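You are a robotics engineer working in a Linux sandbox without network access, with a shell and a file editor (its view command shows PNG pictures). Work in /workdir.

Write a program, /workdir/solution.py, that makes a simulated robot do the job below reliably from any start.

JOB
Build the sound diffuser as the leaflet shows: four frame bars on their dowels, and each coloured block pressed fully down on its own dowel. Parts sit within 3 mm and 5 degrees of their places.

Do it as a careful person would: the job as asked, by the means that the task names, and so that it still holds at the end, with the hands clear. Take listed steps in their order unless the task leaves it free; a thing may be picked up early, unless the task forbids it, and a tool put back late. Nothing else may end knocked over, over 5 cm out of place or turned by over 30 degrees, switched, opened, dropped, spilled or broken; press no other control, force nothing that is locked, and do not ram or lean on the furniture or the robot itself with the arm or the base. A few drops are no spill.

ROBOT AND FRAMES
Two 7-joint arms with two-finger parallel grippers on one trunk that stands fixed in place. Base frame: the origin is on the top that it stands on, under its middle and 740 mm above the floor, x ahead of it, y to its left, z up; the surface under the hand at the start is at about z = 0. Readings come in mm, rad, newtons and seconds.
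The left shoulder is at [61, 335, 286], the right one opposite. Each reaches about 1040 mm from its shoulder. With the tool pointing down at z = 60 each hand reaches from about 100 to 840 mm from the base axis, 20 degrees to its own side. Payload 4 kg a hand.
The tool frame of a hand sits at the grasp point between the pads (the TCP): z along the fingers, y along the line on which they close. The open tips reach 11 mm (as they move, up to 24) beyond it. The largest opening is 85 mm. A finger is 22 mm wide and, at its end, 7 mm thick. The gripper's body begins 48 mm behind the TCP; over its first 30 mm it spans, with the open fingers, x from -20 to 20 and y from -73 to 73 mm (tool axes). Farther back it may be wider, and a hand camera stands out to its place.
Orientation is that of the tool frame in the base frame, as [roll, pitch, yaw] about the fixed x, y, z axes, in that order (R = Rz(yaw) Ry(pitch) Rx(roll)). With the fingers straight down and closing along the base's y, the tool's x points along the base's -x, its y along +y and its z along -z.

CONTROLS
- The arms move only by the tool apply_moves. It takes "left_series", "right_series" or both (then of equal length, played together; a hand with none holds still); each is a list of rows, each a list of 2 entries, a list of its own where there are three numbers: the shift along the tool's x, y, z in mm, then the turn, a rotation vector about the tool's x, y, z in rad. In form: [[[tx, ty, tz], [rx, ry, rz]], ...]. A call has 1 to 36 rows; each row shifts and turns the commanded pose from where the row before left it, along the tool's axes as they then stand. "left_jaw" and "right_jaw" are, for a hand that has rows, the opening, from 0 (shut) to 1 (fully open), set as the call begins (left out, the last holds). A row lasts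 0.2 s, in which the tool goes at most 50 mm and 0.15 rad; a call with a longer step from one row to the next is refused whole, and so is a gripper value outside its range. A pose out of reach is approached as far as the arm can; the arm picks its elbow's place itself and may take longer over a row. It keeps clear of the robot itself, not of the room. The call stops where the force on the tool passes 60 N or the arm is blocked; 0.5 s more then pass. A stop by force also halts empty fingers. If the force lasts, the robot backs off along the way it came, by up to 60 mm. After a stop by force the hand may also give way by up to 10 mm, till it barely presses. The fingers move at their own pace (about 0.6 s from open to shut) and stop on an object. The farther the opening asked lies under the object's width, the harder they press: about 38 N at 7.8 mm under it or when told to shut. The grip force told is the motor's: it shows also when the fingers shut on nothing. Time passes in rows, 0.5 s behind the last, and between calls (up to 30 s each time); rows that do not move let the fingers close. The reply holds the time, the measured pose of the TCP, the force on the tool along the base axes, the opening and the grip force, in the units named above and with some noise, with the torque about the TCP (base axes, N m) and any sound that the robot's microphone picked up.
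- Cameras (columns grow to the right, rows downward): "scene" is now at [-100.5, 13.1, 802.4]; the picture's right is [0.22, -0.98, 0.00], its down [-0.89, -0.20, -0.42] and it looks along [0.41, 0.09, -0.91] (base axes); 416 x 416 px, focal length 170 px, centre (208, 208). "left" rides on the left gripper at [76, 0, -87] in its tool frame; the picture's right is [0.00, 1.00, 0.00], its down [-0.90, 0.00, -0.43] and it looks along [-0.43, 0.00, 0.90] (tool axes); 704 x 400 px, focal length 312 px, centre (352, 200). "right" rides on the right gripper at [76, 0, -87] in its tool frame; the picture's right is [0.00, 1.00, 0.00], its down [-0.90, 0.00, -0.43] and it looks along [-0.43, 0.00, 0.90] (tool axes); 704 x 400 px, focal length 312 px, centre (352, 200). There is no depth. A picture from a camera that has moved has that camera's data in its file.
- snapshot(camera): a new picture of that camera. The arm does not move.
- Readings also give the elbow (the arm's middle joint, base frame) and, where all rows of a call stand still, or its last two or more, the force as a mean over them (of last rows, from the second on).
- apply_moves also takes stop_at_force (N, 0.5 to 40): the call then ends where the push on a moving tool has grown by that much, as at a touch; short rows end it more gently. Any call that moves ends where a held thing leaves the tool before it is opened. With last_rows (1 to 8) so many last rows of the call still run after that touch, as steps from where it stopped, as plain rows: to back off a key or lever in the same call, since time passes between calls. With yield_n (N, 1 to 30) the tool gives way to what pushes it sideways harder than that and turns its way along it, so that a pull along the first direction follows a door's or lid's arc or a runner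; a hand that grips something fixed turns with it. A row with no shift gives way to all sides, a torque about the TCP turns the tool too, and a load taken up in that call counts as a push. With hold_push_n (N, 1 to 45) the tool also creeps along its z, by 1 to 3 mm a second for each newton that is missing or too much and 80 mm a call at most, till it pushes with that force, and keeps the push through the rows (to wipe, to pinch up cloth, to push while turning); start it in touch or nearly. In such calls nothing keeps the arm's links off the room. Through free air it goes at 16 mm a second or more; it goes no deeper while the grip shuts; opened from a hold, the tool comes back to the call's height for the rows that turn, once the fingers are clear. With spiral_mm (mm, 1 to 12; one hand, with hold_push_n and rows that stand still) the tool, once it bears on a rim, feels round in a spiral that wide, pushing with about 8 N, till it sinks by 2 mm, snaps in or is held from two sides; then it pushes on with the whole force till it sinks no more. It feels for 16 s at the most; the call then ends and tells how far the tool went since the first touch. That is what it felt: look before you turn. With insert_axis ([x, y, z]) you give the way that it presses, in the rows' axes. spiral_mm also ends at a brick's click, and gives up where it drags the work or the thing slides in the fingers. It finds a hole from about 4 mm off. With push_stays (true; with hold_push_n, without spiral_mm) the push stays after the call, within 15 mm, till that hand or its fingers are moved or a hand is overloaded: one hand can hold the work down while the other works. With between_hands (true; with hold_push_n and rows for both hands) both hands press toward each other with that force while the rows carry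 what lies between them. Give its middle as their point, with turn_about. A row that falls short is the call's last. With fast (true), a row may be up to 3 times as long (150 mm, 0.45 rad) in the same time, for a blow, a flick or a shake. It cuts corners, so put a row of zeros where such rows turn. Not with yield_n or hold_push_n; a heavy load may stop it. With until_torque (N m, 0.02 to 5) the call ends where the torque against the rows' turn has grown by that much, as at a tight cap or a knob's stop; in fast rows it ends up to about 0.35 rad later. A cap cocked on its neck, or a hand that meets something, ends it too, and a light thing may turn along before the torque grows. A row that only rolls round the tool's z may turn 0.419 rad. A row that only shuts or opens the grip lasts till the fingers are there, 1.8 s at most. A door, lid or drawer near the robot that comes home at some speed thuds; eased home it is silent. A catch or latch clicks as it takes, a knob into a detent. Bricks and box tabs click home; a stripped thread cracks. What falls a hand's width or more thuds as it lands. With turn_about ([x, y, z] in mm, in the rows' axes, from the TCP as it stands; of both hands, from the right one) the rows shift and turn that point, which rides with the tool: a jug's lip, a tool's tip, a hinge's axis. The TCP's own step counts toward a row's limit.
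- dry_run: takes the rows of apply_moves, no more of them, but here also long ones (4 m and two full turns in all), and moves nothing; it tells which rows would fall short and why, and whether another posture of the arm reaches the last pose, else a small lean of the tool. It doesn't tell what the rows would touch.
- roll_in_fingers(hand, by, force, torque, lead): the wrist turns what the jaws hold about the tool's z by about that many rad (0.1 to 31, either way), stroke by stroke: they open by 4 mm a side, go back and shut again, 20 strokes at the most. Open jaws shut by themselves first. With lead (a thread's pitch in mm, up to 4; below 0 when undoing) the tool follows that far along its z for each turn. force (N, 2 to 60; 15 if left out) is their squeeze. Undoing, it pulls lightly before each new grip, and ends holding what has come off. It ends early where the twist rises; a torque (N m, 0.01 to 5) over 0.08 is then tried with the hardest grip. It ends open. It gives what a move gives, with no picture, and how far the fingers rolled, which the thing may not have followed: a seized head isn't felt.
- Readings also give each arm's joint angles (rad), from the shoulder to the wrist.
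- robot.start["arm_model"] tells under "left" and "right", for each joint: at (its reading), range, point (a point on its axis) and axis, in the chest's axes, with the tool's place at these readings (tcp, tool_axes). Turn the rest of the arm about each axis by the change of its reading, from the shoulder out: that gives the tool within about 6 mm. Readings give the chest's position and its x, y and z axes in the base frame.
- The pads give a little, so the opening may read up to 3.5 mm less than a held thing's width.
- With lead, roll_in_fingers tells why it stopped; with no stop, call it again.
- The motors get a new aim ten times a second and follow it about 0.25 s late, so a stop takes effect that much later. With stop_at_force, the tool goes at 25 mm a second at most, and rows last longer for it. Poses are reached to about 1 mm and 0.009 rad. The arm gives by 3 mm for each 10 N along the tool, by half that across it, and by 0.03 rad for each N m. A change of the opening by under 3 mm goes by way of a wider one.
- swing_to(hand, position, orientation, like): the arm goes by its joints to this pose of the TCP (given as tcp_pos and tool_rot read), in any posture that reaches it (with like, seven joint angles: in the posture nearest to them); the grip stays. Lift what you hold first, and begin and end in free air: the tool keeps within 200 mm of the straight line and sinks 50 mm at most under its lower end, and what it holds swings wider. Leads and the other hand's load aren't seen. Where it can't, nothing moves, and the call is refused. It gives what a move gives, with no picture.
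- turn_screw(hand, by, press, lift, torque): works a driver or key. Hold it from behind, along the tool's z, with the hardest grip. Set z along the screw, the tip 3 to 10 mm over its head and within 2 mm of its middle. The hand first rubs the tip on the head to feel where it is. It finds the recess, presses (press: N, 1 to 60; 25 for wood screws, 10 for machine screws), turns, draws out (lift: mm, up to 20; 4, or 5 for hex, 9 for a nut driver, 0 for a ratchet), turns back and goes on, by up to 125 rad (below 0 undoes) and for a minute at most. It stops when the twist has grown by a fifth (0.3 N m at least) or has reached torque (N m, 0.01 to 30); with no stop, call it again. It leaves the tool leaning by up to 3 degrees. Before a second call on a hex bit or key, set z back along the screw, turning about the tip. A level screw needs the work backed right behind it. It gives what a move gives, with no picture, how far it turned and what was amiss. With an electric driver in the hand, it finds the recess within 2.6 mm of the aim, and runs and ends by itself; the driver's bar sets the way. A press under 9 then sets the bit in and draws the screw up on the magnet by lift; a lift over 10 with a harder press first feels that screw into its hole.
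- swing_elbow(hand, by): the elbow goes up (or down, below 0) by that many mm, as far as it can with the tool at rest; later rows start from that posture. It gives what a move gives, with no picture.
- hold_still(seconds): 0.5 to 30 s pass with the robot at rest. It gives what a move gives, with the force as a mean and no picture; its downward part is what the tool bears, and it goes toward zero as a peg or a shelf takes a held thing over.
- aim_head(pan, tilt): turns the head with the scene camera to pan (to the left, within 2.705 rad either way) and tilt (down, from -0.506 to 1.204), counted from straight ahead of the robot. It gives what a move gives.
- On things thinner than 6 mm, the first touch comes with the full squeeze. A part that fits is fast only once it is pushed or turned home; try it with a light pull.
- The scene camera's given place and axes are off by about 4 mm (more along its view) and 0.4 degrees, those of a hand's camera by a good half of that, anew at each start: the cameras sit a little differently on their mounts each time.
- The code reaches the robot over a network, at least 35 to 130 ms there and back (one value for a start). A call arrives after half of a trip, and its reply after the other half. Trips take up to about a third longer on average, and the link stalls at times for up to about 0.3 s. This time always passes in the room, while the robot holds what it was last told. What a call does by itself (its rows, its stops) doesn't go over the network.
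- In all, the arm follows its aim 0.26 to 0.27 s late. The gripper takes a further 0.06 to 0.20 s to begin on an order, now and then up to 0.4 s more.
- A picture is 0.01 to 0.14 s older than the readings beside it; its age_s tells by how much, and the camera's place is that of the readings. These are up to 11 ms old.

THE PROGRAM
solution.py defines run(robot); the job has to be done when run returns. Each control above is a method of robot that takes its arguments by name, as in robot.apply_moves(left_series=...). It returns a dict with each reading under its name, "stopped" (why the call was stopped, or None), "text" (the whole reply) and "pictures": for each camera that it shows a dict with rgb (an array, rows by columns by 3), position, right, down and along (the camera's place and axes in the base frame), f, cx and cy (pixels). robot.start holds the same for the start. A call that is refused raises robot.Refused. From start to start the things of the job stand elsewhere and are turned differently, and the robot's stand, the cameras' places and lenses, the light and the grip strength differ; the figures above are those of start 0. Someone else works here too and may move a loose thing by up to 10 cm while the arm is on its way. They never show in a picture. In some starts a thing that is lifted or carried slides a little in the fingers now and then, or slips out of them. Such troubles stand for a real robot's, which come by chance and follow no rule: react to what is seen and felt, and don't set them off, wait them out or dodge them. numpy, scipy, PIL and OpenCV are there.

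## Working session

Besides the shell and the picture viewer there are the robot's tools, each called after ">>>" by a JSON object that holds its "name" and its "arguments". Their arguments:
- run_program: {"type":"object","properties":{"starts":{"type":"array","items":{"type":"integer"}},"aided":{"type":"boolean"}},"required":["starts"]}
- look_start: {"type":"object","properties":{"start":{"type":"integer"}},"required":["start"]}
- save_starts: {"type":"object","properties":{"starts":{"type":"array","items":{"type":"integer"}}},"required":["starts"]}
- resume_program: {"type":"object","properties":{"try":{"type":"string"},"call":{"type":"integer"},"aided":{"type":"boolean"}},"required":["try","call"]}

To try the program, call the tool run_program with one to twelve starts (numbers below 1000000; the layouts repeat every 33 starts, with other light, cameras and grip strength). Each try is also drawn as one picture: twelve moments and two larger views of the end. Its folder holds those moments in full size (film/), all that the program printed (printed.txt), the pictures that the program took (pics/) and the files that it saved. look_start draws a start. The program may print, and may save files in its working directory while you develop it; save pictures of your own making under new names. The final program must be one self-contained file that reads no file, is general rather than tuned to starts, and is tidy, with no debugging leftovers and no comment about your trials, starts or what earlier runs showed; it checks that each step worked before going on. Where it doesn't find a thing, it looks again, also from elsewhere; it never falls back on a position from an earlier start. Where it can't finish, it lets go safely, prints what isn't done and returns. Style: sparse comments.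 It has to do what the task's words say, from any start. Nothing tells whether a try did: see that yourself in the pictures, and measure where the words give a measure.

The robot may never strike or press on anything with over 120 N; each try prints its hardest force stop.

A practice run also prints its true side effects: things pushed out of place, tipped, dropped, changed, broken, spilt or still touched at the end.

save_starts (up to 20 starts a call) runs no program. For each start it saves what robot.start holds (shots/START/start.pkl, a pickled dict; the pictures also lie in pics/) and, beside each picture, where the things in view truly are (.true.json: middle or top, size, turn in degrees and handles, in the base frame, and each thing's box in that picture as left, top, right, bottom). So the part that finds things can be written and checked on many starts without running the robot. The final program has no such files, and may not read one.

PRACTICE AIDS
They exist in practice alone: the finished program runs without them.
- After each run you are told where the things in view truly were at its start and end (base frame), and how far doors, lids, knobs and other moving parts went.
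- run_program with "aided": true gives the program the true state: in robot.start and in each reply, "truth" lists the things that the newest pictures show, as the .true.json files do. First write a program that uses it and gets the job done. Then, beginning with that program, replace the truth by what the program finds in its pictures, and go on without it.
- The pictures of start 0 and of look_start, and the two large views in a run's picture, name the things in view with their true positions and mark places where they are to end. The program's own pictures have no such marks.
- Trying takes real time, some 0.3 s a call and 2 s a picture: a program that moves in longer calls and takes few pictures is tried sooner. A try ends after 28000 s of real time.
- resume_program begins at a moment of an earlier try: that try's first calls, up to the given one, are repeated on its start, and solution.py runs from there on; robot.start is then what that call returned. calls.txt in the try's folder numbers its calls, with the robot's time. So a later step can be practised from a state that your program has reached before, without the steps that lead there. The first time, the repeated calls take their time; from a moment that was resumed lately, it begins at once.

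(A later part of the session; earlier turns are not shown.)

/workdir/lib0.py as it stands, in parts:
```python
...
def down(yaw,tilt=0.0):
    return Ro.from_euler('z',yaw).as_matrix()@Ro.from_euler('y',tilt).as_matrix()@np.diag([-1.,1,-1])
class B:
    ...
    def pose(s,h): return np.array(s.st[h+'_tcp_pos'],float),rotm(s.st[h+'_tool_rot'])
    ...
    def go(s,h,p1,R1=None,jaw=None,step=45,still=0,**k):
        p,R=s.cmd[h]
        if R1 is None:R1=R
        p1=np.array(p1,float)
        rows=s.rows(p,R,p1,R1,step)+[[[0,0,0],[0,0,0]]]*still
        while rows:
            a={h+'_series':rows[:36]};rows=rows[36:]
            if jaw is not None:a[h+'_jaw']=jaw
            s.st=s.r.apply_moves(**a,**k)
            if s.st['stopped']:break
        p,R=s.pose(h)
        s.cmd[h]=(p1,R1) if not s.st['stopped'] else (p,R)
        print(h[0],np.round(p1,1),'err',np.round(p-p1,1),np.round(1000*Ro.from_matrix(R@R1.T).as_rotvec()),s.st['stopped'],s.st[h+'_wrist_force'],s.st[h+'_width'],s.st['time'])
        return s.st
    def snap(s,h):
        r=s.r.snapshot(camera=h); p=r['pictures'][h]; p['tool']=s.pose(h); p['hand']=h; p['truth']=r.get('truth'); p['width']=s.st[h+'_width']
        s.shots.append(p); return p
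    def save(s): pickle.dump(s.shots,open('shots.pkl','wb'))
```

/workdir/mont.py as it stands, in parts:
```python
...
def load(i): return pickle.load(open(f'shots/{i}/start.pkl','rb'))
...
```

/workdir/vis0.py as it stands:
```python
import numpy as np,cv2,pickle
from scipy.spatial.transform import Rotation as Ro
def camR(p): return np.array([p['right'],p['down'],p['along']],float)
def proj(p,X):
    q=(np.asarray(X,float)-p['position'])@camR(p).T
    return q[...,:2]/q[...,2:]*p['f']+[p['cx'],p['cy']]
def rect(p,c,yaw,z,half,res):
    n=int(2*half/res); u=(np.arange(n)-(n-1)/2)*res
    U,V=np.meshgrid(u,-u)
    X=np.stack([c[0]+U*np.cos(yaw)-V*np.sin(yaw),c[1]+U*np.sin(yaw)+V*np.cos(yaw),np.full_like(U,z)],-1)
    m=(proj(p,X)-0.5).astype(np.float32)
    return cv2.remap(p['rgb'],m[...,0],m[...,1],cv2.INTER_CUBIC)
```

View /workdir/tmp/m.png

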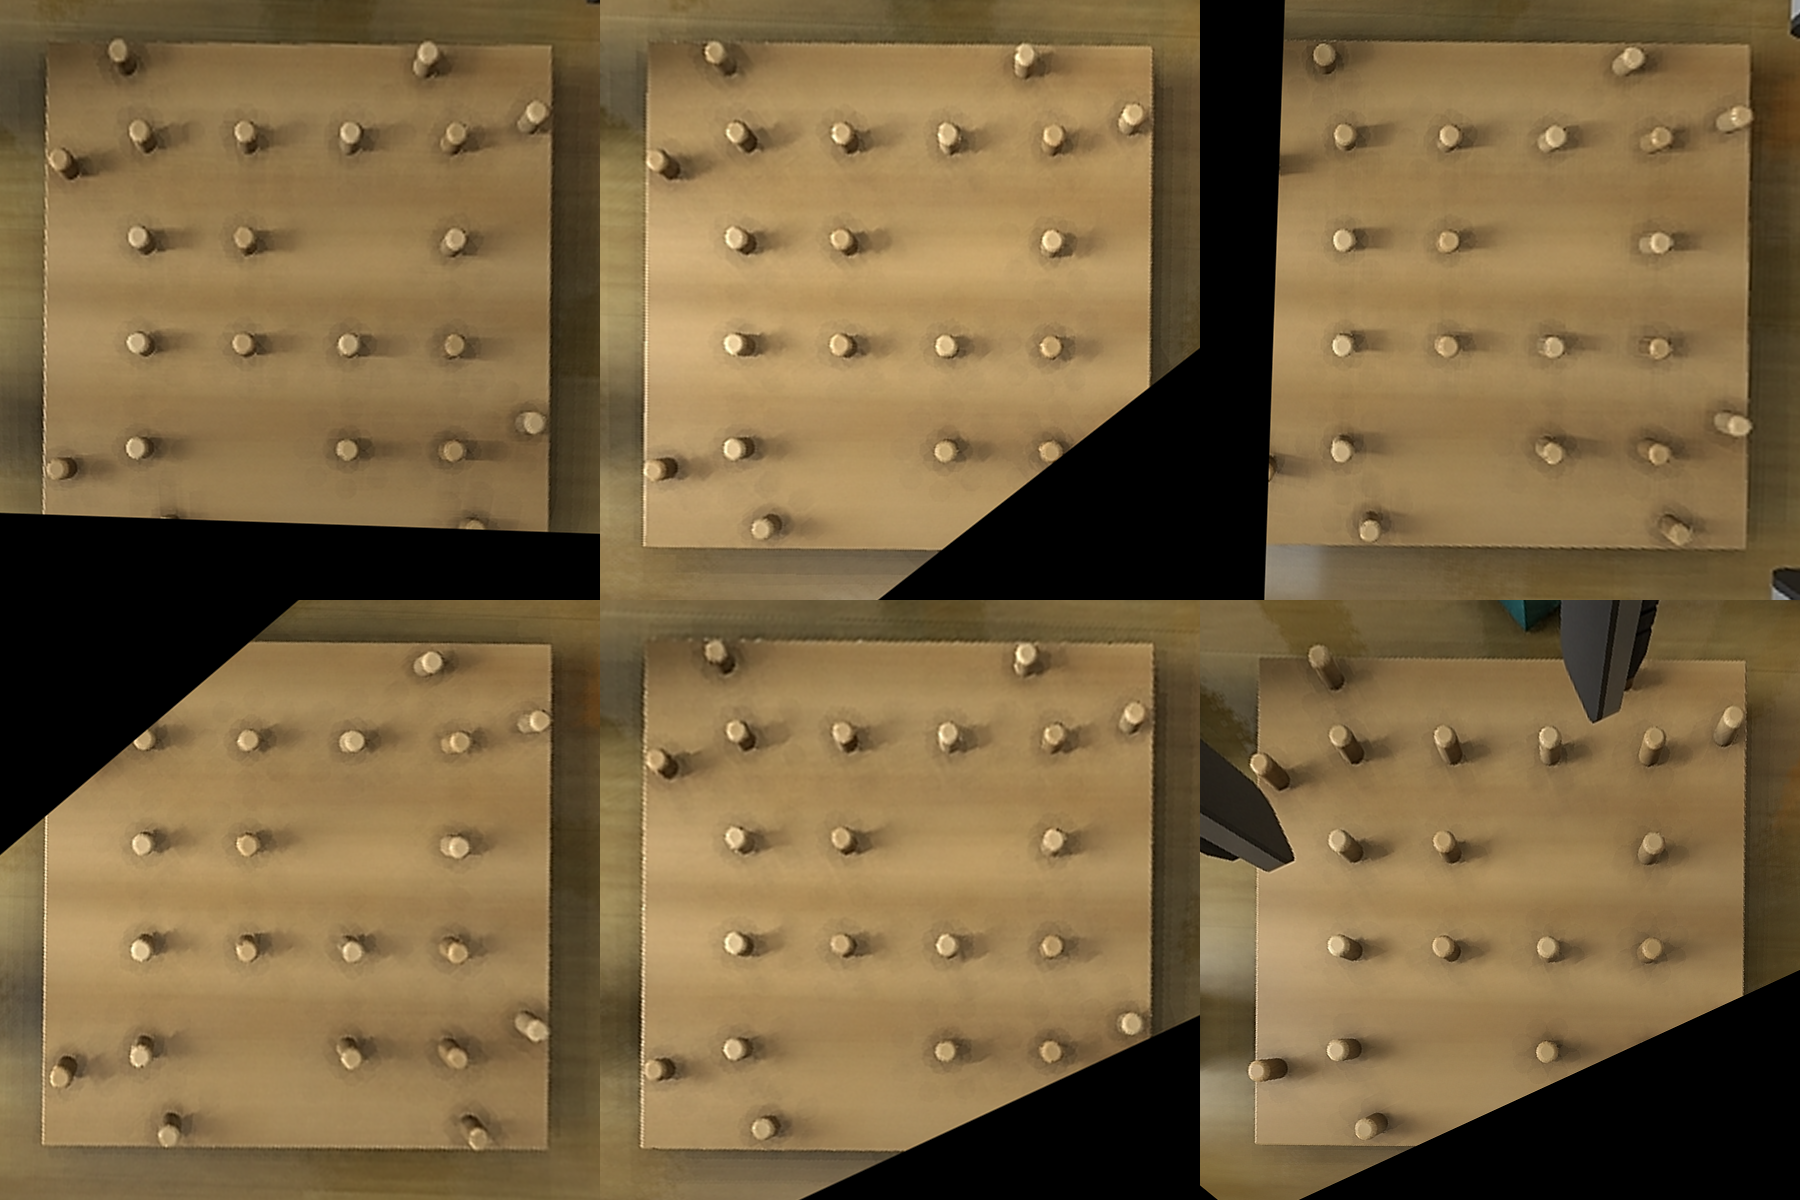

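View /workdir/tmp/m2.png

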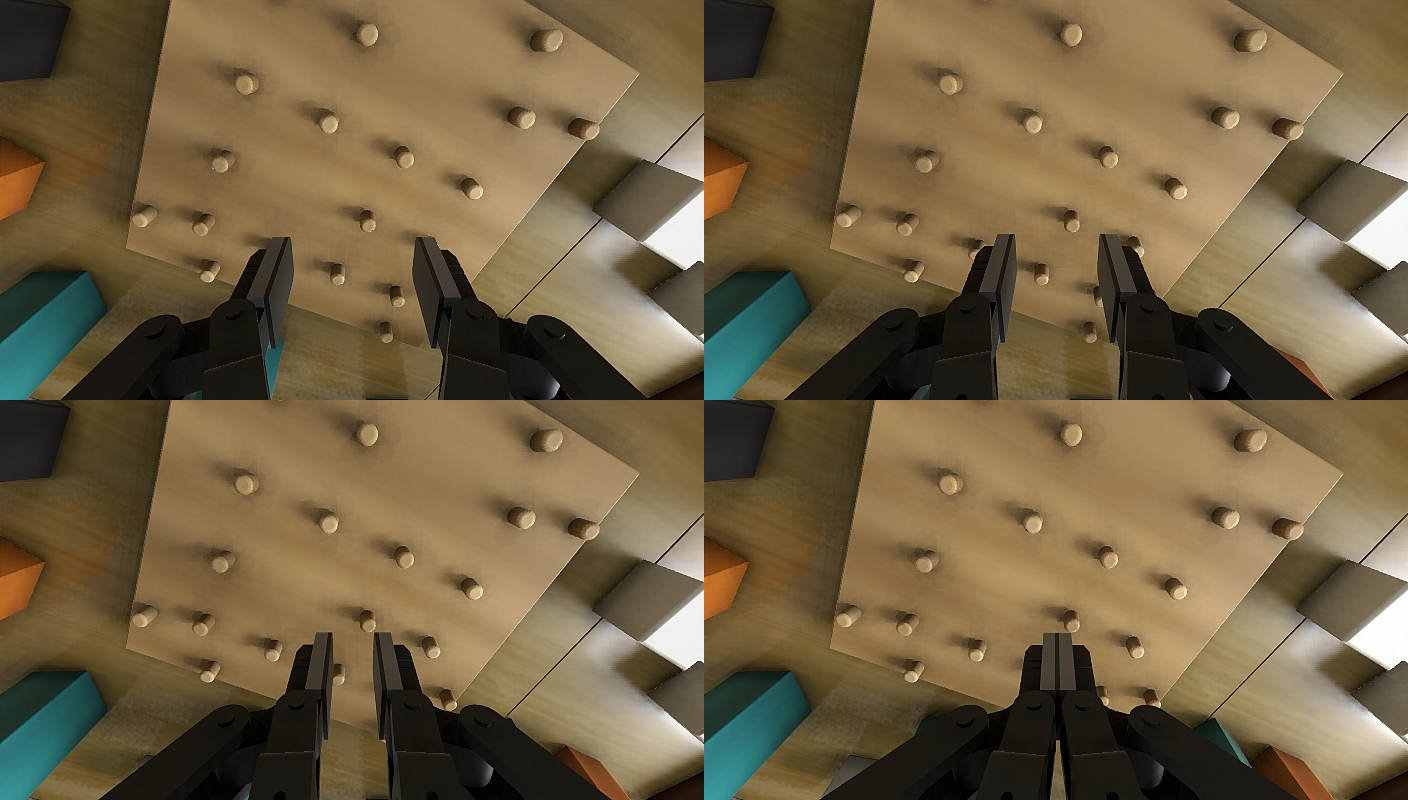

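```bash
cd /workdir; cat > ba0.py <<'E'
from vis0 import *
from scipy.optimize import least_squares
np.set_printoptions(precision=2,suppress=True,linewidth=150)
S=pickle.load(open('runs/004_start0/shots.pkl','rb'))
for p in S[:11]:
    t,R=p['tool']; print(R.T@(p['position']-t),1000*Ro.from_matrix(camR(p)@R@np.array([[0,1,0],[-.9026,0,-.4305],[-.4305,0,.9026]]).T).as_rotvec())
G=["KOTW","WT.K","TKOT","O.WO"]
D=[((c-1.5)*37,(1.5-r)*37) for r in range(4) for c in range(4) if G[r][c]!='.']
for k in range(4):
    a=k*np.pi/2;M=np.array([[np.cos(a),-np.sin(a)],[np.sin(a),np.cos(a)]])
    D+=[M@(-63,84),M@(45,84)]
D=np.array(D)
yaw=np.radians(-88);M=np.array([[np.cos(yaw),-np.sin(yaw)],[np.sin(yaw),np.cos(yaw)]])
res=0.2
th=np.linspace(0,2*np.pi,48,endpoint=False)
def ring(r):
    k=np.zeros((61,61),np.float32);yy,xx=np.mgrid[-30:31,-30:31]*res;d=np.hypot(xx,yy)
    a=np.exp(-((d-(r-.6))/.45)**2);b=np.exp(-((d-(r+.6))/.45)**2)
    return (a/a.sum()-b/b.sum()).astype(np.float32)
obs=[]
for i,p in enumerate(S[:11]):
    for j,d in enumerate(D):
        c=M@d+[219,79]
        u=proj(p,[*c,30])
        if not(12<u[0]<692 and 12<u[1]<388):continue
        im=rect(p,c,0,30,12,res).astype(np.float32).mean(2)
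        if im.mean()<70 or im.min()<15: continue
        sc=[cv2.filter2D(np.log(im+5),-1,ring(r))[35:85,35:85] for r in(3.2,3.5,3.8)]
        k=np.argmax([s.max() for s in sc]);s=sc[1]
        y,x=np.unravel_index(s.argmax(),s.shape)
        X=[c[0]+(x+35-59.5)*res,c[1]-(y+35-59.5)*res,30]
        obs.append((i,j,*proj(p,X),k,s.max()))
obs=np.array(obs);print(len(obs),np.bincount(obs[:,4].astype(int)))
I=obs[:,0].astype(int);J=obs[:,1].astype(int)
C0=np.array([[0,1,0],[-.9026,0,-.4305],[-.4305,0,.9026]])
def model(x,mode):
    out=np.zeros((len(obs),2))
    P=x[9:9+44].reshape(22,2)
    for i in set(I):
        p=S[i]
        if mode=='cam': c=p['position'];R=camR(p)
        else: t,Q=p['tool'];c=t+Q@[75,0,-86.5];R=C0@Q.T
        if mode=='free':
            e=x[53+6*i:59+6*i];c=c+e[:3];R=Ro.from_rotvec(e[3:]/1000).as_matrix()@R
        c=c+R.T@x[:3];R=Ro.from_rotvec(x[3:6]/1000).as_matrix()@R
        X=np.c_[(P[J[I==i]]+D[J[I==i]])@M.T+[219,79],np.full((I==i).sum(),30+x[6])]
        q=(X-c)@R.T;n=q[:,:2]/q[:,2:];n=n*(1+x[8]*.01*(n**2).sum(1,keepdims=True))
        out[I==i]=n*p['f']*(1+x[7]*.01)+[352,200]
    return (out-obs[:,2:4]).ravel()
for mode in('cam','tool','free'):
    r=least_squares(lambda x:np.r_[model(x,mode),x[53:]*.1,x[9:53]*.01],np.zeros(53+66),loss='soft_l1',f_scale=.3)
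    e=model(r.x,mode);print(mode,'med',np.median(abs(e)),r.x[:9])
    print([np.median(abs(e.reshape(-1,2)[I==i])).round(2).item() for i in set(I)])
    if mode=='free':print(r.x[53:].reshape(-1,6))
    P=r.x[9:53].reshape(22,2)+D
    if mode!='tool':
        A=D-D.mean(0);Bb=P-P.mean(0);a=np.arctan2((A[:,0]*Bb[:,1]-A[:,1]*Bb[:,0]).sum(),(A*Bb).sum())
        print(P.mean(0)-D.mean(0),np.degrees(a),((Bb@np.array([[np.cos(a),-np.sin(a)],[np.sin(a),np.cos(a)]]))+D.mean(0)).T)
E
python3 ba0.py
```

```text
[ 74.33   0.38 -86.75] [-1.69  0.8  -0.34]
[ 74.61  -0.31 -86.5 ] [ 0.1   0.81 -2.4 ]
[ 75.3    1.13 -86.35] [-0.06  0.33 -0.11]
[ 75.72   1.65 -86.75] [-1.91  0.7  -0.08]
[ 76.38   0.41 -86.58] [-1.8  -0.21 -0.65]
[ 76.48   0.33 -86.8 ] [-0.24  0.53 -0.24]
[ 76.7    0.32 -86.45] [ 0.28  0.33 -0.39]
[ 75.4    0.99 -86.6 ] [-0.12  1.14 -1.52]
[ 74.65   0.17 -86.67] [ 0.45  1.29 -1.47]
[ 74.61  -0.27 -86.68] [-0.64  2.95 -0.14]
[ 75.06  -0.18 -86.58] [ 0.29  1.48 -0.79]
187 [ 13 147  27]
cam med 0.1397260696305409 [ -5.15  -3.33   5.26  -4.83 -39.    78.12  -8.9    0.1   -0.45]
[0.12, 0.16, 0.09, 0.37, 0.14, 0.17, 0.11, 0.15, 0.08, 0.08, 0.15]
[-1.34  1.44] 4.463076890250261 [[-56.02 -18.74  18.62  56.08 -56.13 -18.76  56.07 -56.11 -18.72  18.72  56.02 -56.1   18.69  56.07 -63.67  45.87 -84.36 -84.37  63.81 -45.81  84.26
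   84.57]
 [ 55.9   55.86  55.97  55.96  18.63  18.67  18.76 -18.77 -18.74 -18.61 -18.64 -56.   -56.02 -56.01  84.18  84.28 -63.72  45.66 -84.24 -84.06  63.8
  -45.86]]
tool med 0.1490174062196843 [ -8.27  24.02 -53.68  -3.45 -61.37 118.77  55.77   0.15  -0.49]
[0.13, 0.12, 0.15, 0.12, 0.12, 0.13, 0.18, 0.16, 0.19, 0.3, 0.16]
free med 0.07970641939121492 [ -1.12  34.29 -74.08  -5.02  -4.69   4.42  79.22  -0.88  -0.93]
[0.09, 0.1, 0.06, 0.08, 0.09, 0.07, 0.08, 0.06, 0.08, 0.08, 0.1]
[[ 0.07 -0.03  0.34 -1.51 -0.42 -0.39]
 [-0.29 -0.14  0.13  0.63 -0.62 -1.47]
 [-0.28  0.09 -0.29  0.93 -0.31  0.03]
 [ 0.1   0.09  0.   -0.39  0.9   2.14]
 [-0.1   0.31 -0.1   0.85 -0.68  0.89]
 [-0.23 -0.18  0.05 -1.24 -0.27  0.74]
 [ 0.31 -0.17 -0.11  0.99 -0.02  0.54]
 [ 0.07 -0.32 -0.15  0.03 -0.43 -1.06]
 [ 0.47  0.56 -0.01  0.18  1.94 -0.55]
 [ 0.07  0.03  0.11 -1.63  2.17  0.02]
 [-0.26 -0.43  0.03  0.86 -1.81 -0.66]]
[-0.9   0.34] -0.14805106470694301 [[-56.47 -18.87  18.78  56.53 -56.54 -18.9   56.5  -56.55 -18.85  18.86  56.41 -56.56  18.86  56.55 -64.26  46.24 -85.11 -85.03  64.29 -46.15  84.99
   85.29]
 [ 56.32  56.25  56.38  56.4   18.75  18.79  18.89 -18.91 -18.85 -18.73 -18.77 -56.47 -56.44 -56.47  84.88  84.95 -64.28  46.06 -84.93 -84.83  64.3
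  -46.28]]
```

```bash
cd /workdir; python3 - <<'E'
s=open('lib0.py').read()
s=s.replace("""        s.cmd[h]=(p1,R1) if not s.st['stopped'] else (p,R)
""","""        ex={k:v for k,v in s.st.items() if k not in s.r.start and 'joints allow' not in k}
        s.cmd[h]=(p1,R1) if not s.st['stopped'] and np.linalg.norm(p-p1)<20 else (p,R)
        ex.pop('truth',None)
        if ex:print('   EX',ex)
""").replace("s.st[h+'_width'],s.st['time'])","s.st[h+'_moment'],s.st[h+'_width'],s.st[h+'_grip_force'])")
open('lib0.py','w').write(s)
E
cat lib0.py > solution.py; cat >> solution.py <<'E'
def run(robot):
    b=B(robot)
    h='left'
    yb=np.radians(-88.15)
    def brd(u,v): return np.array([218.6+u*np.cos(yb)-v*np.sin(yb),79.3+u*np.sin(yb)+v*np.cos(yb)])
    b.go(h,[400,32,250],down(0))
    b.go(h,[441,32,150],down(np.radians(12)),jaw=0.65)
    b.snap(h)
    b.go(h,[441,32,42])
    b.snap(h)
    b.go(h,[441,32,42],jaw=0,still=3)
    b.snap(h)
    b.go(h,[441,32,250])
    b.snap(h)
    b.go('right',[330,-300,300],down(0))
    b.go(h,[330,0,300],Ro.from_euler('x',-1.3).as_matrix()@down(0))
    b.go('right',[330,-130,300],Ro.from_euler('x',1.3).as_matrix()@down(0))
    b.snap('right')
    b.go('right',[330,-350,300],down(0))
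    b.go(h,[330,0,250],down(0))
    c=brd(56.1,56.1)
    b.go(h,[*c,100],down(yb+np.pi/2))
    b.snap(h)
    for z in [80,76,74,73,72,71,70,68,66,64,62,60,58,56,54,52,50,48,46]:
        r=b.go(h,[*c,z],still=2)
        if r['left_wrist_force'][2]>35 or r['left_wrist_force'][2]<-35:break
    b.snap(h)
    z0=z
    for z in range(z0+2,z0+22,2):
        r=b.go(h,[*c,z],still=2)
        if abs(r['left_wrist_force'][2])>12 and z>z0+12:break
    b.snap(h)
    b.save()
E
```

```text
(no output)
```

>>> {"name": "run_program", "arguments": {"starts": [0]}}

```text
start 0: the program ran to its end; ended at 57 s after 48 calls; force stops 0; side effects: dif white1 is still touched; picture: runs/005_start0/film.png
truly, at the start (base frame, mm): diffuser back board middle [219.0, 79.0, 15.0], turned -88.0 degrees; frame bar middle [389.0, 366.0, 9.0], turned -179.0 degrees; frame bar middle [87.0, -141.0, 9.0], turned -74.0 degrees; frame bar middle [219.0, 422.0, 9.0], turned 166.0 degrees; frame bar middle [399.0, -231.0, 9.0], turned 2.0 degrees; white block middle [166.0, 238.0, 18.0], turned -93.0 degrees; white block middle [441.0, 32.0, 18.0], turned 12.0 degrees; white block middle [200.0, 322.0, 18.0], turned -11.0 degrees; orange block middle [274.0, -167.0, 30.0], turned -87.0 degrees; orange block middle [427.0, 429.0, 30.0], turned -167.0 degrees; orange block middle [309.0, -89.0, 30.0], turned -103.0 degrees; orange block middle [294.0, 305.0, 30.0], turned -93.0 degrees; teal block middle [387.0, -45.0, 43.0], turned 118.0 degrees; teal block middle [295.0, 242.0, 43.0], turned -113.0 degrees; teal block middle [368.0, 75.0, 43.0], turned 133.0 degrees; teal block middle [408.0, 208.0, 43.0], turned -155.0 degrees
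truly, at the end (base frame, mm): diffuser back board middle [219.0, 79.0, 21.0], turned -88.0 degrees; frame bar middle [389.0, 366.0, 9.0], turned -179.0 degrees; frame bar middle [87.0, -141.0, 9.0], turned -74.0 degrees; frame bar middle [219.0, 422.0, 9.0], turned 166.0 degrees; frame bar middle [399.0, -231.0, 9.0], turned 2.0 degrees; white block middle [166.0, 238.0, 18.0], turned -93.0 degrees; white block middle [277.0, 25.0, 44.0], turned 2.0 degrees; white block middle [200.0, 322.0, 18.0], turned -11.0 degrees; orange block middle [274.0, -167.0, 30.0], turned -87.0 degrees; orange block middle [427.0, 429.0, 30.0], turned -167.0 degrees; orange block middle [309.0, -89.0, 30.0], turned -103.0 degrees; orange block middle [294.0, 305.0, 30.0], turned -93.0 degrees; teal block middle [387.0, -45.0, 43.0], turned 118.0 degrees; teal block middle [295.0, 242.0, 43.0], turned -113.0 degrees; teal block middle [368.0, 75.0, 43.0], turned 133.0 degrees; teal block middle [408.0, 208.0, 43.0], turned -155.0 degrees

l [276.5  25.   50. ] err [ 0.2 -0.4 12.9] [ 1. -9. -5.] None [-3.1, 5.2, 29.9] [0.18, 0.05, -0.01] 36.1 38.4
   EX {'left_mean force': [-2.51, 5.79, 29.92], 'right_mean force': [-0.19, -0.09, 0.21]}
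l [276.5  25.   48. ] err [ 0.6 -0.4 12.7] [ 1. -9. -5.] None [-1.1, 5.2, 30.0] [0.15, 0.03, -0.01] 36.1 38.2
   EX {'left_mean force': [-2.36, 6.05, 30.18], 'right_mean force': [-0.07, 0.23, 0.11]}
l [276.5  25.   46. ] err [ 0.5 -0.4 12. ] [-0. -9. -6.] None [-2.3, 5.6, 30.4] [0.18, 0.04, 0.0] 36.1 37.9
   EX {'left_mean force': [-0.16, 5.25, 24.54], 'right_mean force': [-0.22, -0.15, -0.06]}
l [276.5  25.   48. ] err [ 0.4 -0.4 10. ] [ 1. -9. -5.] None [0.0, 4.9, 24.8] [0.12, 0.01, 0.01] 36.1 37.5
   EX {'left_mean force': [0.39, 4.24, 19.37], 'right_mean force': [0.0, -0.24, -0.39]}
l [276.5  25.   50. ] err [ 0.4 -0.4  8. ] [ 1. -9. -5.] None [0.0, 4.3, 19.2] [0.15, 0.0, -0.04] 36.1 37.5
   EX {'left_mean force': [0.72, 3.32, 14.51], 'right_mean force': [0.06, -0.08, -0.07]}
l [276.5  25.   52. ] err [ 0.4 -0.4  6. ] [ 1. -9. -5.] None [0.7, 4.0, 14.3] [0.09, -0.07, -0.02] 36.1 37.1
   EX {'left_mean force': [1.82, 2.43, 9.45], 'right_mean force': [0.09, -0.09, 0.32]}
l [276.5  25.   54. ] err [ 0.4 -0.4  4. ] [ 1. -9. -5.] None [1.3, 2.5, 9.4] [0.08, -0.09, -0.05] 36.1 38.2
   EX {'left_mean force': [2.2, 1.01, 4.61], 'right_mean force': [0.28, -0.28, 0.02]}
l [276.5  25.   56. ] err [ 0.4 -0.4  2. ] [ 1. -9. -5.] None [2.8, 2.1, 4.3] [0.03, -0.12, -0.03] 36.1 37.3
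   EX {'left_mean force': [2.27, 0.23, -0.46], 'right_mean force': [-0.22, 0.18, -0.39]}
l [276.5  25.   58. ] err [ 0.4 -0.7 -0.1] [ 1. -9. -6.] None [1.1, 0.3, -0.5] [0.04, -0.18, -0.11] 36.1 37.4
   EX {'left_mean force': [0.14, 0.04, -4.02], 'right_mean force': [0.11, -0.17, 0.07]}
l [276.5  25.   60. ] err [ 0.3 -0.5 -1.2] [-5. -7. -5.] None [1.1, -1.0, -4.9] [-0.21, -0.23, 0.05] 36.1 38.1
   EX {'left_mean force': [-0.11, 0.29, -4.62], 'right_mean force': [0.11, 0.03, 0.04]}
l [276.5  25.   62. ] err [ 0.1  0.2 -1.2] [ -8. -10.  -5.] None [-0.4, -0.6, -5.1] [-0.27, -0.25, -0.01] 36.1 37.4
   EX {'left_mean force': [-0.03, 0.26, -4.65], 'right_mean force': [0.08, -0.12, -0.3]}
l [276.5  25.   64. ] err [ 0.5  0.1 -1.6] [ -8. -10.  -5.] None [0.5, -0.2, -4.1] [-0.26, -0.26, 0.0] 36.1 37.4
   EX {'left_mean force': [0.04, -0.15, -4.75], 'right_mean force': [-0.25, 0.31, 0.18]}
l [276.5  25.   66. ] err [ 0.7 -0.2 -1.6] [ -8. -10.  -5.] None [-0.8, 0.9, -4.6] [-0.25, -0.24, 0.03] 36.1 37.7
```

```bash
cd /workdir; grep -v "mean force" runs/005_start0/printed.txt | head -30;  grep "mean force" runs/005_start0/printed.txt | head -3; python3 - <<'E'
from vis0 import *
S=pickle.load(open('runs/005_start0/shots.pkl','rb'))
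ims=[p['rgb'] for p in S]
cv2.imwrite('tmp/m2.png',np.vstack([np.hstack(ims[i:i+2]) for i in (0,2,4,6)])[...,::-1])
E
```

```text
l [400.  32. 250.] err [-0.6  0.4 -0.4] [ 4. -0. -1.] None [-0.1, 0.1, 0.3] [0.0, 0.0, 0.01] 85.1 0.0
l [441.  32. 150.] err [-0.1 -0.1 -0.1] [ 4.  1. -2.] None [0.4, -0.7, 0.0] [0.03, 0.04, -0.04] 55.1 0.0
l [441.  32.  42.] err [-0.3 -1.  -1.3] [ 4. -1. -4.] None [-0.7, -0.1, -0.8] [0.02, -0.02, -0.01] 55.1 0.3
l [441.  32.  42.] err [-0.4 -0.8 -1.1] [ 2. -2. -4.] None [0.0, -0.3, -0.5] [-0.03, 0.03, 0.0] 36.1 37.6
l [441.  32. 250.] err [-0.4  0.8  0. ] [ 2. -2. -4.] None [-0.4, 0.5, -0.4] [-0.03, 0.0, 0.02] 36.1 37.6
r [ 330. -300.  300.] err [ 0.  -0.4 -1.2] [-0. -7. -0.] None [0.4, -0.7, 0.7] [0.01, 0.04, -0.01] 85.4 0.1
l [330.   0. 300.] err [ 0.1 -0.5  1. ] [-3. -3. -0.] None [-0.8, 0.6, -0.3] [-0.03, 0.03, 0.01] 36.1 37.6
r [ 330. -130.  300.] err [ 0.1 -0.2  0.5] [ 3.  4. -2.] None [-0.1, 0.0, -0.5] [-0.02, 0.0, 0.0] 85.4 0.0
r [ 330. -350.  300.] err [-0.1 -0.3  1.1] [2. 0. 3.] None [-0.1, -0.3, -0.4] [0.01, -0.05, -0.01] 85.4 0.0
l [330.   0. 250.] err [ 0.3 -0.2  0.3] [ 0. -5.  4.] None [0.5, 0.0, -1.0] [-0.02, -0.01, 0.01] 36.1 37.2
l [276.5  25.  100. ] err [-0.1  0.2  0.5] [-2. -2. -5.] None [0.5, -0.2, 0.9] [-0.01, 0.05, 0.02] 36.1 37.9
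l [276.5  25.   80. ] err [-0.1  0.1  0.3] [-2. -2. -5.] None [0.0, 0.8, 0.2] [0.02, 0.0, 0.03] 36.1 37.4
l [276.5  25.   76. ] err [ 0.5 -0.3 -0.1] [-2. -2. -5.] None [0.8, 0.5, -1.0] [-0.01, 0.01, 0.0] 36.1 37.8
l [276.5  25.   74. ] err [ 0.  -0.   0.6] [-2. -2. -5.] None [-0.1, 0.0, -0.2] [0.0, 0.02, -0.02] 36.1 37.5
l [276.5  25.   73. ] err [0.4 0.2 0.1] [-2. -2. -5.] None [0.3, -0.3, -0.2] [-0.01, -0.01, 0.0] 36.1 37.8
l [276.5  25.   72. ] err [ 0.3 -0.1  0.2] [-2. -2. -5.] None [0.1, -1.1, 0.4] [0.01, -0.01, 0.04] 36.1 36.9
l [276.5  25.   71. ] err [ 0.1 -0.   0.1] [-2. -2. -5.] None [-0.3, -1.2, -0.2] [-0.01, 0.0, 0.01] 36.1 37.8
l [276.5  25.   70. ] err [0.2 0.2 0. ] [-2. -2. -5.] None [0.5, -0.2, 0.0] [0.04, -0.02, 0.01] 36.1 38.0
l [276.5  25.   68. ] err [ 0.1  0.1 -0.6] [-2. -2. -5.] None [0.0, -0.4, 0.0] [-0.02, 0.01, 0.01] 36.1 37.9
l [276.5  25.   66. ] err [ 0.2 -0.3  0.8] [ 1. -5. -5.] None [1.4, 0.3, 1.6] [0.0, -0.07, -0.02] 36.1 37.8
l [276.5  25.   64. ] err [ 0.  -0.3  1.8] [-0. -7. -5.] None [-0.2, 1.2, 4.8] [0.06, -0.15, -0.01] 36.1 37.6
l [276.5  25.   62. ] err [ 0.  -0.3  3.8] [-0. -7. -5.] None [-0.9, 3.1, 10.2] [0.08, -0.07, -0.01] 36.1 37.7
l [276.5  25.   60. ] err [ 0.  -0.3  5.8] [-0. -7. -5.] None [-0.5, 2.5, 13.6] [0.12, -0.08, -0.01] 36.1 37.5
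l [276.5  25.   58. ] err [ 0.  -0.3  7.8] [-0. -7. -5.] None [-2.1, 4.0, 18.2] [0.11, -0.02, 0.01] 36.1 37.4
l [276.5  25.   56. ] err [ 0.1 -0.3  9.8] [-0. -7. -5.] None [-2.5, 4.2, 23.5] [0.17, 0.01, -0.01] 36.1 37.9
l [276.5  25.   54. ] err [ 0.1 -0.4 11.8] [-0. -7. -6.] None [-2.7, 4.7, 27.3] [0.21, 0.02, 0.0] 36.1 37.9
l [276.5  25.   52. ] err [ 0.1 -0.5 12.5] [ 1. -7. -5.] None [-1.9, 4.5, 31.2] [0.17, 0.04, 0.01] 36.1 38.0
l [276.5  25.   50. ] err [ 0.2 -0.4 12.9] [ 1. -9. -5.] None [-3.1, 5.2, 29.9] [0.18, 0.05, -0.01] 36.1 38.4
l [276.5  25.   48. ] err [ 0.6 -0.4 12.7] [ 1. -9. -5.] None [-1.1, 5.2, 30.0] [0.15, 0.03, -0.01] 36.1 38.2
l [276.5  25.   46. ] err [ 0.5 -0.4 12. ] [-0. -9. -6.] None [-2.3, 5.6, 30.4] [0.18, 0.04, 0.0] 36.1 37.9
   EX {'left_mean force': [0.09, 0.07, -0.33], 'right_mean force': [-0.11, -0.06, 0.07]}
   EX {'left_mean force': [0.22, -0.24, -0.74], 'right_mean force': [0.02, -0.19, -0.12]}
   EX {'left_mean force': [0.11, 0.09, -0.35], 'right_mean force': [0.04, -0.05, -0.04]}
```

View /workdir/tmp/m2.png

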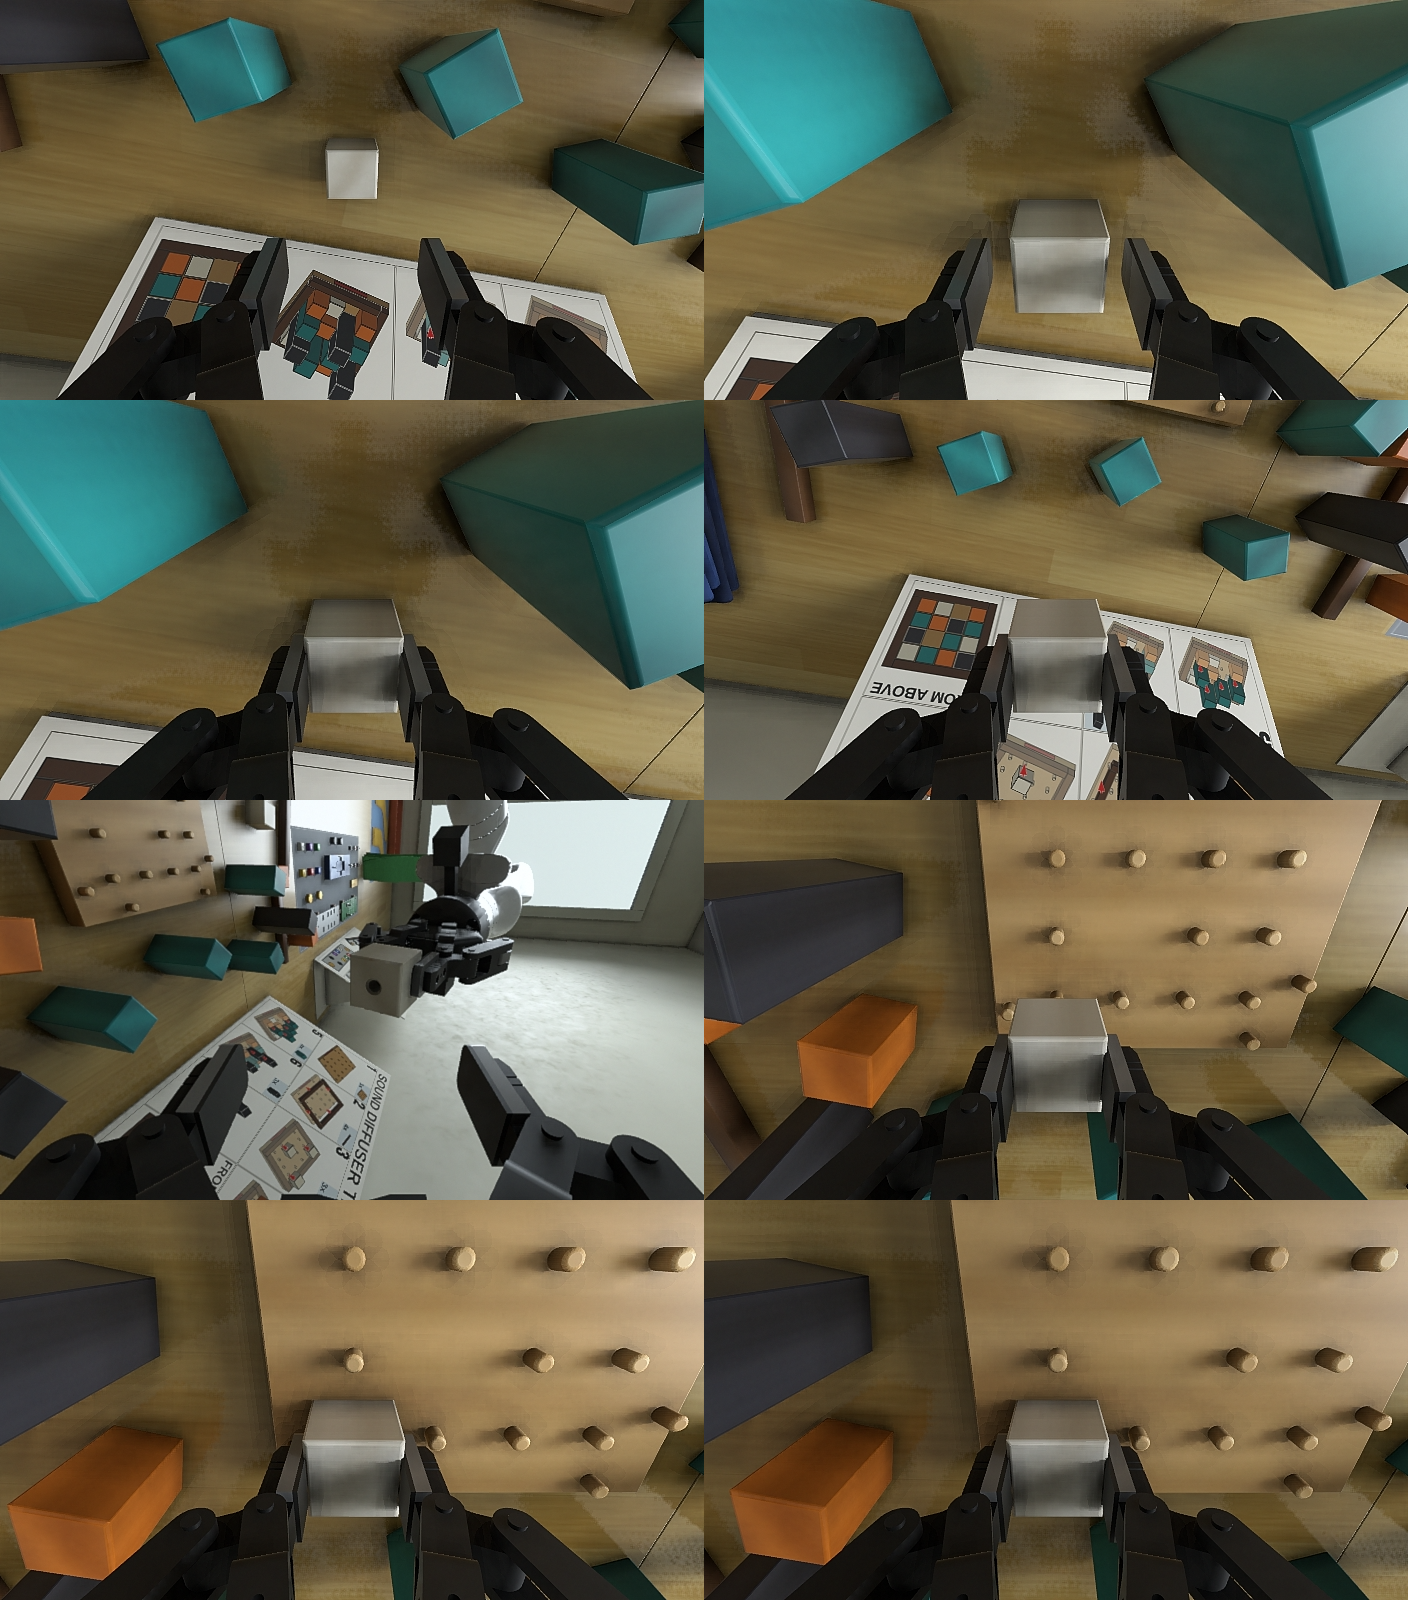

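```bash
cd /workdir; sed -i "s/ and 'joints allow' not in k}/ and 'joints allow' not in k and 'mean force' not in k}/" lib0.py; cat lib0.py > solution.py; cat >> solution.py <<'E'
def run(robot):
    b=B(robot)
    h='left'
    yb=np.radians(-88.15)
    def brd(u,v): return np.array([218.6+u*np.cos(yb)-v*np.sin(yb),79.3+u*np.sin(yb)+v*np.cos(yb)])
    def push(c,zs,lim):
        for z in zs:
            r=b.go(h,[*c,z],still=1)
            if abs(r[h+'_wrist_force'][2])>lim:break
        return b.pose(h)[0][2]
    b.go(h,[400,32,250],down(0))
    b.go(h,[441,32,150],down(np.radians(12)),jaw=0.65)
    b.go(h,[441,32,42])
    b.go(h,[441,32,42],jaw=0,still=3)
    b.go(h,[441,32,170])
    c=brd(56.1,56.1)
    b.go(h,[*c,170],down(yb+np.pi/2))
    print('insert')
    z=push(c,[80,70,66,62,58],18)
    b.go(h,[*c,z]);b.go(h,[*c,z],jaw=0.55,still=2)
    b.go(h,[*c,100]);b.go(h,[*c,100],jaw=0,still=3)
    print('press')
    z=push(c,[86,84,82,80,78,76,74,72,70,68,66,64,62,60,58,56,54,52,50],52)
    b.go(h,[*c,180]);b.snap(h)
    h='right'
    b.go('left',[400,330,300],jaw=1)
    b.go(h,[399,-231,200],down(np.radians(2)),jaw=0.45)
    b.snap(h)
    b.go(h,[399,-231,30]); b.snap(h)
    b.go(h,[399,-231,30],jaw=0,still=3); b.snap(h)
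    b.go(h,[399,-231,200]);
    c=brd(84.3,8.95)
    b.go(h,[*c,200],down(yb+np.pi/2)); b.go(h,[*c,80]); b.snap(h)
    print('insert bar')
    z=push(c,[62,60,58,56,54,52,50,48,46,44,42,40,38,36,34],35)
    b.snap(h)
    b.go(h,[*c,z]);b.go(h,[*c,z],jaw=0.32,still=2)
    b.go(h,[*c,80]);b.snap(h);b.go(h,[*c,80],jaw=0,still=3)
    print('press bar')
    z=push(c,range(66,30,-2),52)
    b.go(h,[*c,180]);b.snap(h)
    b.go(h,[330,-250,300],down(0),jaw=1)
    for yaw,j in((0,1),(0,.45),(-1.57,.45)):
        b.go('left',[330,60,300],down(yaw),jaw=j,still=2)
        b.go('right',[400,-120,300],Ro.from_euler('x',1.57).as_matrix()@down(0))
        p=b.snap('right');p['other']=b.pose('left')
    b.save()
E
```

```text
(no output)
```

>>> {"name": "run_program", "arguments": {"starts": [0]}}

```text
start 0: the program ran to its end; ended at 104 s after 94 calls; force stops 4, the hardest at 84 N; side effects: none; picture: runs/006_start0/film.png
truly, at the start (base frame, mm): diffuser back board middle [219.0, 79.0, 15.0], turned -88.0 degrees; frame bar middle [389.0, 366.0, 9.0], turned -179.0 degrees; frame bar middle [87.0, -141.0, 9.0], turned -74.0 degrees; frame bar middle [219.0, 422.0, 9.0], turned 166.0 degrees; frame bar middle [399.0, -231.0, 9.0], turned 2.0 degrees; white block middle [166.0, 238.0, 18.0], turned -93.0 degrees; white block middle [441.0, 32.0, 18.0], turned 12.0 degrees; white block middle [200.0, 322.0, 18.0], turned -11.0 degrees; orange block middle [274.0, -167.0, 30.0], turned -87.0 degrees; orange block middle [427.0, 429.0, 30.0], turned -167.0 degrees; orange block middle [309.0, -89.0, 30.0], turned -103.0 degrees; orange block middle [294.0, 305.0, 30.0], turned -93.0 degrees; teal block middle [387.0, -45.0, 43.0], turned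 118.0 degrees; teal block middle [295.0, 242.0, 43.0], turned -113.0 degrees; teal block middle [368.0, 75.0, 43.0], turned 133.0 degrees; teal block middle [408.0, 208.0, 43.0], turned -155.0 degrees
truly, at the end (base frame, mm): diffuser back board middle [219.0, 79.0, 15.0], turned -89.0 degrees; frame bar middle [389.0, 366.0, 9.0], turned -179.0 degrees; frame bar middle [87.0, -141.0, 9.0], turned -74.0 degrees; frame bar middle [219.0, 422.0, 9.0], turned 166.0 degrees; frame bar middle [229.0, -5.0, 29.0], turned 2.0 degrees; white block middle [166.0, 238.0, 18.0], turned -93.0 degrees; white block middle [276.0, 25.0, 38.0], turned 2.0 degrees; white block middle [200.0, 322.0, 18.0], turned -11.0 degrees; orange block middle [274.0, -167.0, 30.0], turned -87.0 degrees; orange block middle [427.0, 429.0, 30.0], turned -167.0 degrees; orange block middle [309.0, -89.0, 30.0], turned -103.0 degrees; orange block middle [294.0, 305.0, 30.0], turned -93.0 degrees; teal block middle [387.0, -45.0, 43.0], turned 118.0 degrees; teal block middle [295.0, 242.0, 43.0], turned -113.0 degrees; teal block middle [368.0, 75.0, 43.0], turned 133.0 degrees; teal block middle [408.0, 208.0, 43.0], turned -155.0 degrees
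ar': '4, the hardest at 84 N'}
r [230.3  -4.7  54. ] err [-0.2 -0.2  7.6] [-2. -2.  3.] None [-0.5, -5.1, 19.2] [-0.07, 0.12, -0.05] 0.0 27.7
   EX {'stops so far': '4, the hardest at 84 N'}
r [230.3  -4.7  52. ] err [-0.2 -0.2  9.6] [-2. -2.  3.] None [0.0, -5.8, 25.5] [-0.12, 0.07, -0.03] 0.0 28.6
   EX {'stops so far': '4, the hardest at 84 N'}
r [230.3  -4.7  50. ] err [-0.2 -0.2 11.6] [-2. -2.  3.] None [-1.7, -5.4, 28.2] [-0.15, 0.11, -0.01] 0.0 28.6
   EX {'stops so far': '4, the hardest at 84 N'}
r [230.3  -4.7  48. ] err [-0.2 -0.1 13.6] [-2. -2.  3.] None [-2.2, -7.1, 34.1] [-0.14, 0.08, 0.01] 0.0 27.8
   EX {'stops so far': '4, the hardest at 84 N'}
r [230.3  -4.7  46. ] err [-0.2 -0.1 15.5] [-2. -2.  3.] None [-2.2, -7.2, 38.7] [-0.15, 0.12, -0.13] 0.0 28.2
   EX {'stops so far': '4, the hardest at 84 N'}
r [230.3  -4.7  44. ] err [-0.2 -0.1 17.5] [-1. -4.  3.] None [-2.3, -8.7, 44.6] [-0.22, 0.13, -0.06] 0.0 28.1
   EX {'stops so far': '4, the hardest at 84 N'}
r [230.3  -4.7  42. ] err [-0.2 -0.  19.5] [-1. -4.  3.] None [-2.8, -10.3, 49.3] [-0.24, 0.15, -0.05] 0.0 27.5
   EX {'stops so far': '4, the hardest at 84 N'}
r [230.3  -4.7  40. ] err [-0.2 -0.  21.5] [-1. -4.  3.] None [-3.2, -10.7, 53.4] [-0.27, 0.2, -0.09] 0.0 27.7
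   EX {'stops so far': '4, the hardest at 84 N'}
r [230.3  -4.7 180. ] err [ -0.4  -0.4 -22.7] [3. 4. 0.] None [0.5, -0.5, -0.5] [0.0, 0.07, 0.01] 0.0 29.9
   EX {'stops so far': '4, the hardest at 84 N'}
r [ 330. -250.  300.] err [ 0.9 -1.1  2.1] [ 7. -2.  4.] None [0.6, -0.1, -0.9] [0.0, 0.0, 0.02] 85.4 0.0
   EX {'stops so far': '4, the hardest at 84 N'}
l [330.  60. 300.] err [-0.4  0.3  0.3] [-6. -4.  0.] None [-0.7, -0.1, -0.1] [-0.01, 0.01, 0.01] 85.1 0.0
   EX {'stops so far': '4, the hardest at 84 N'}
r [ 400. -120.  300.] err [-0.1  0.2  1.5] [-2.  2. -6.] None [-1.4, 0.6, -0.9] [0.01, 0.01, -0.04] 85.4 0.0
   EX {'stops so far': '4, the hardest at 84 N'}
l [330.  60. 300.] err [-0.3  0.7  0.3] [-6. -4.  0.] None [0.3, -0.7, 0.2] [0.0, 0.03, -0.01] 38.8 0.1
   EX {'stops so far': '4, the hardest at 84 N'}
r [ 400. -120.  300.] err [0.4 0.2 1.8] [-2.  2. -2.] None [0.6, 0.2, 0.1] [0.02, 0.0, 0.01] 85.4 0.0
   EX {'stops so far': '4, the hardest at 84 N'}
l [330.  60. 300.] err [-0.7  0.7 -0.8] [-7. -4. -1.] None [0.8, 0.7, -0.2] [0.02, -0.02, 0.0] 38.8 0.0
   EX {'stops so far': '4, the hardest at 84 N'}
r [ 400. -120.  300.] err [0.3 0.1 1.8] [-2.  2. -2.] None [-0.6, -0.9, -0.8] [-0.01, -0.02, 0.01] 85.4 0.0
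```

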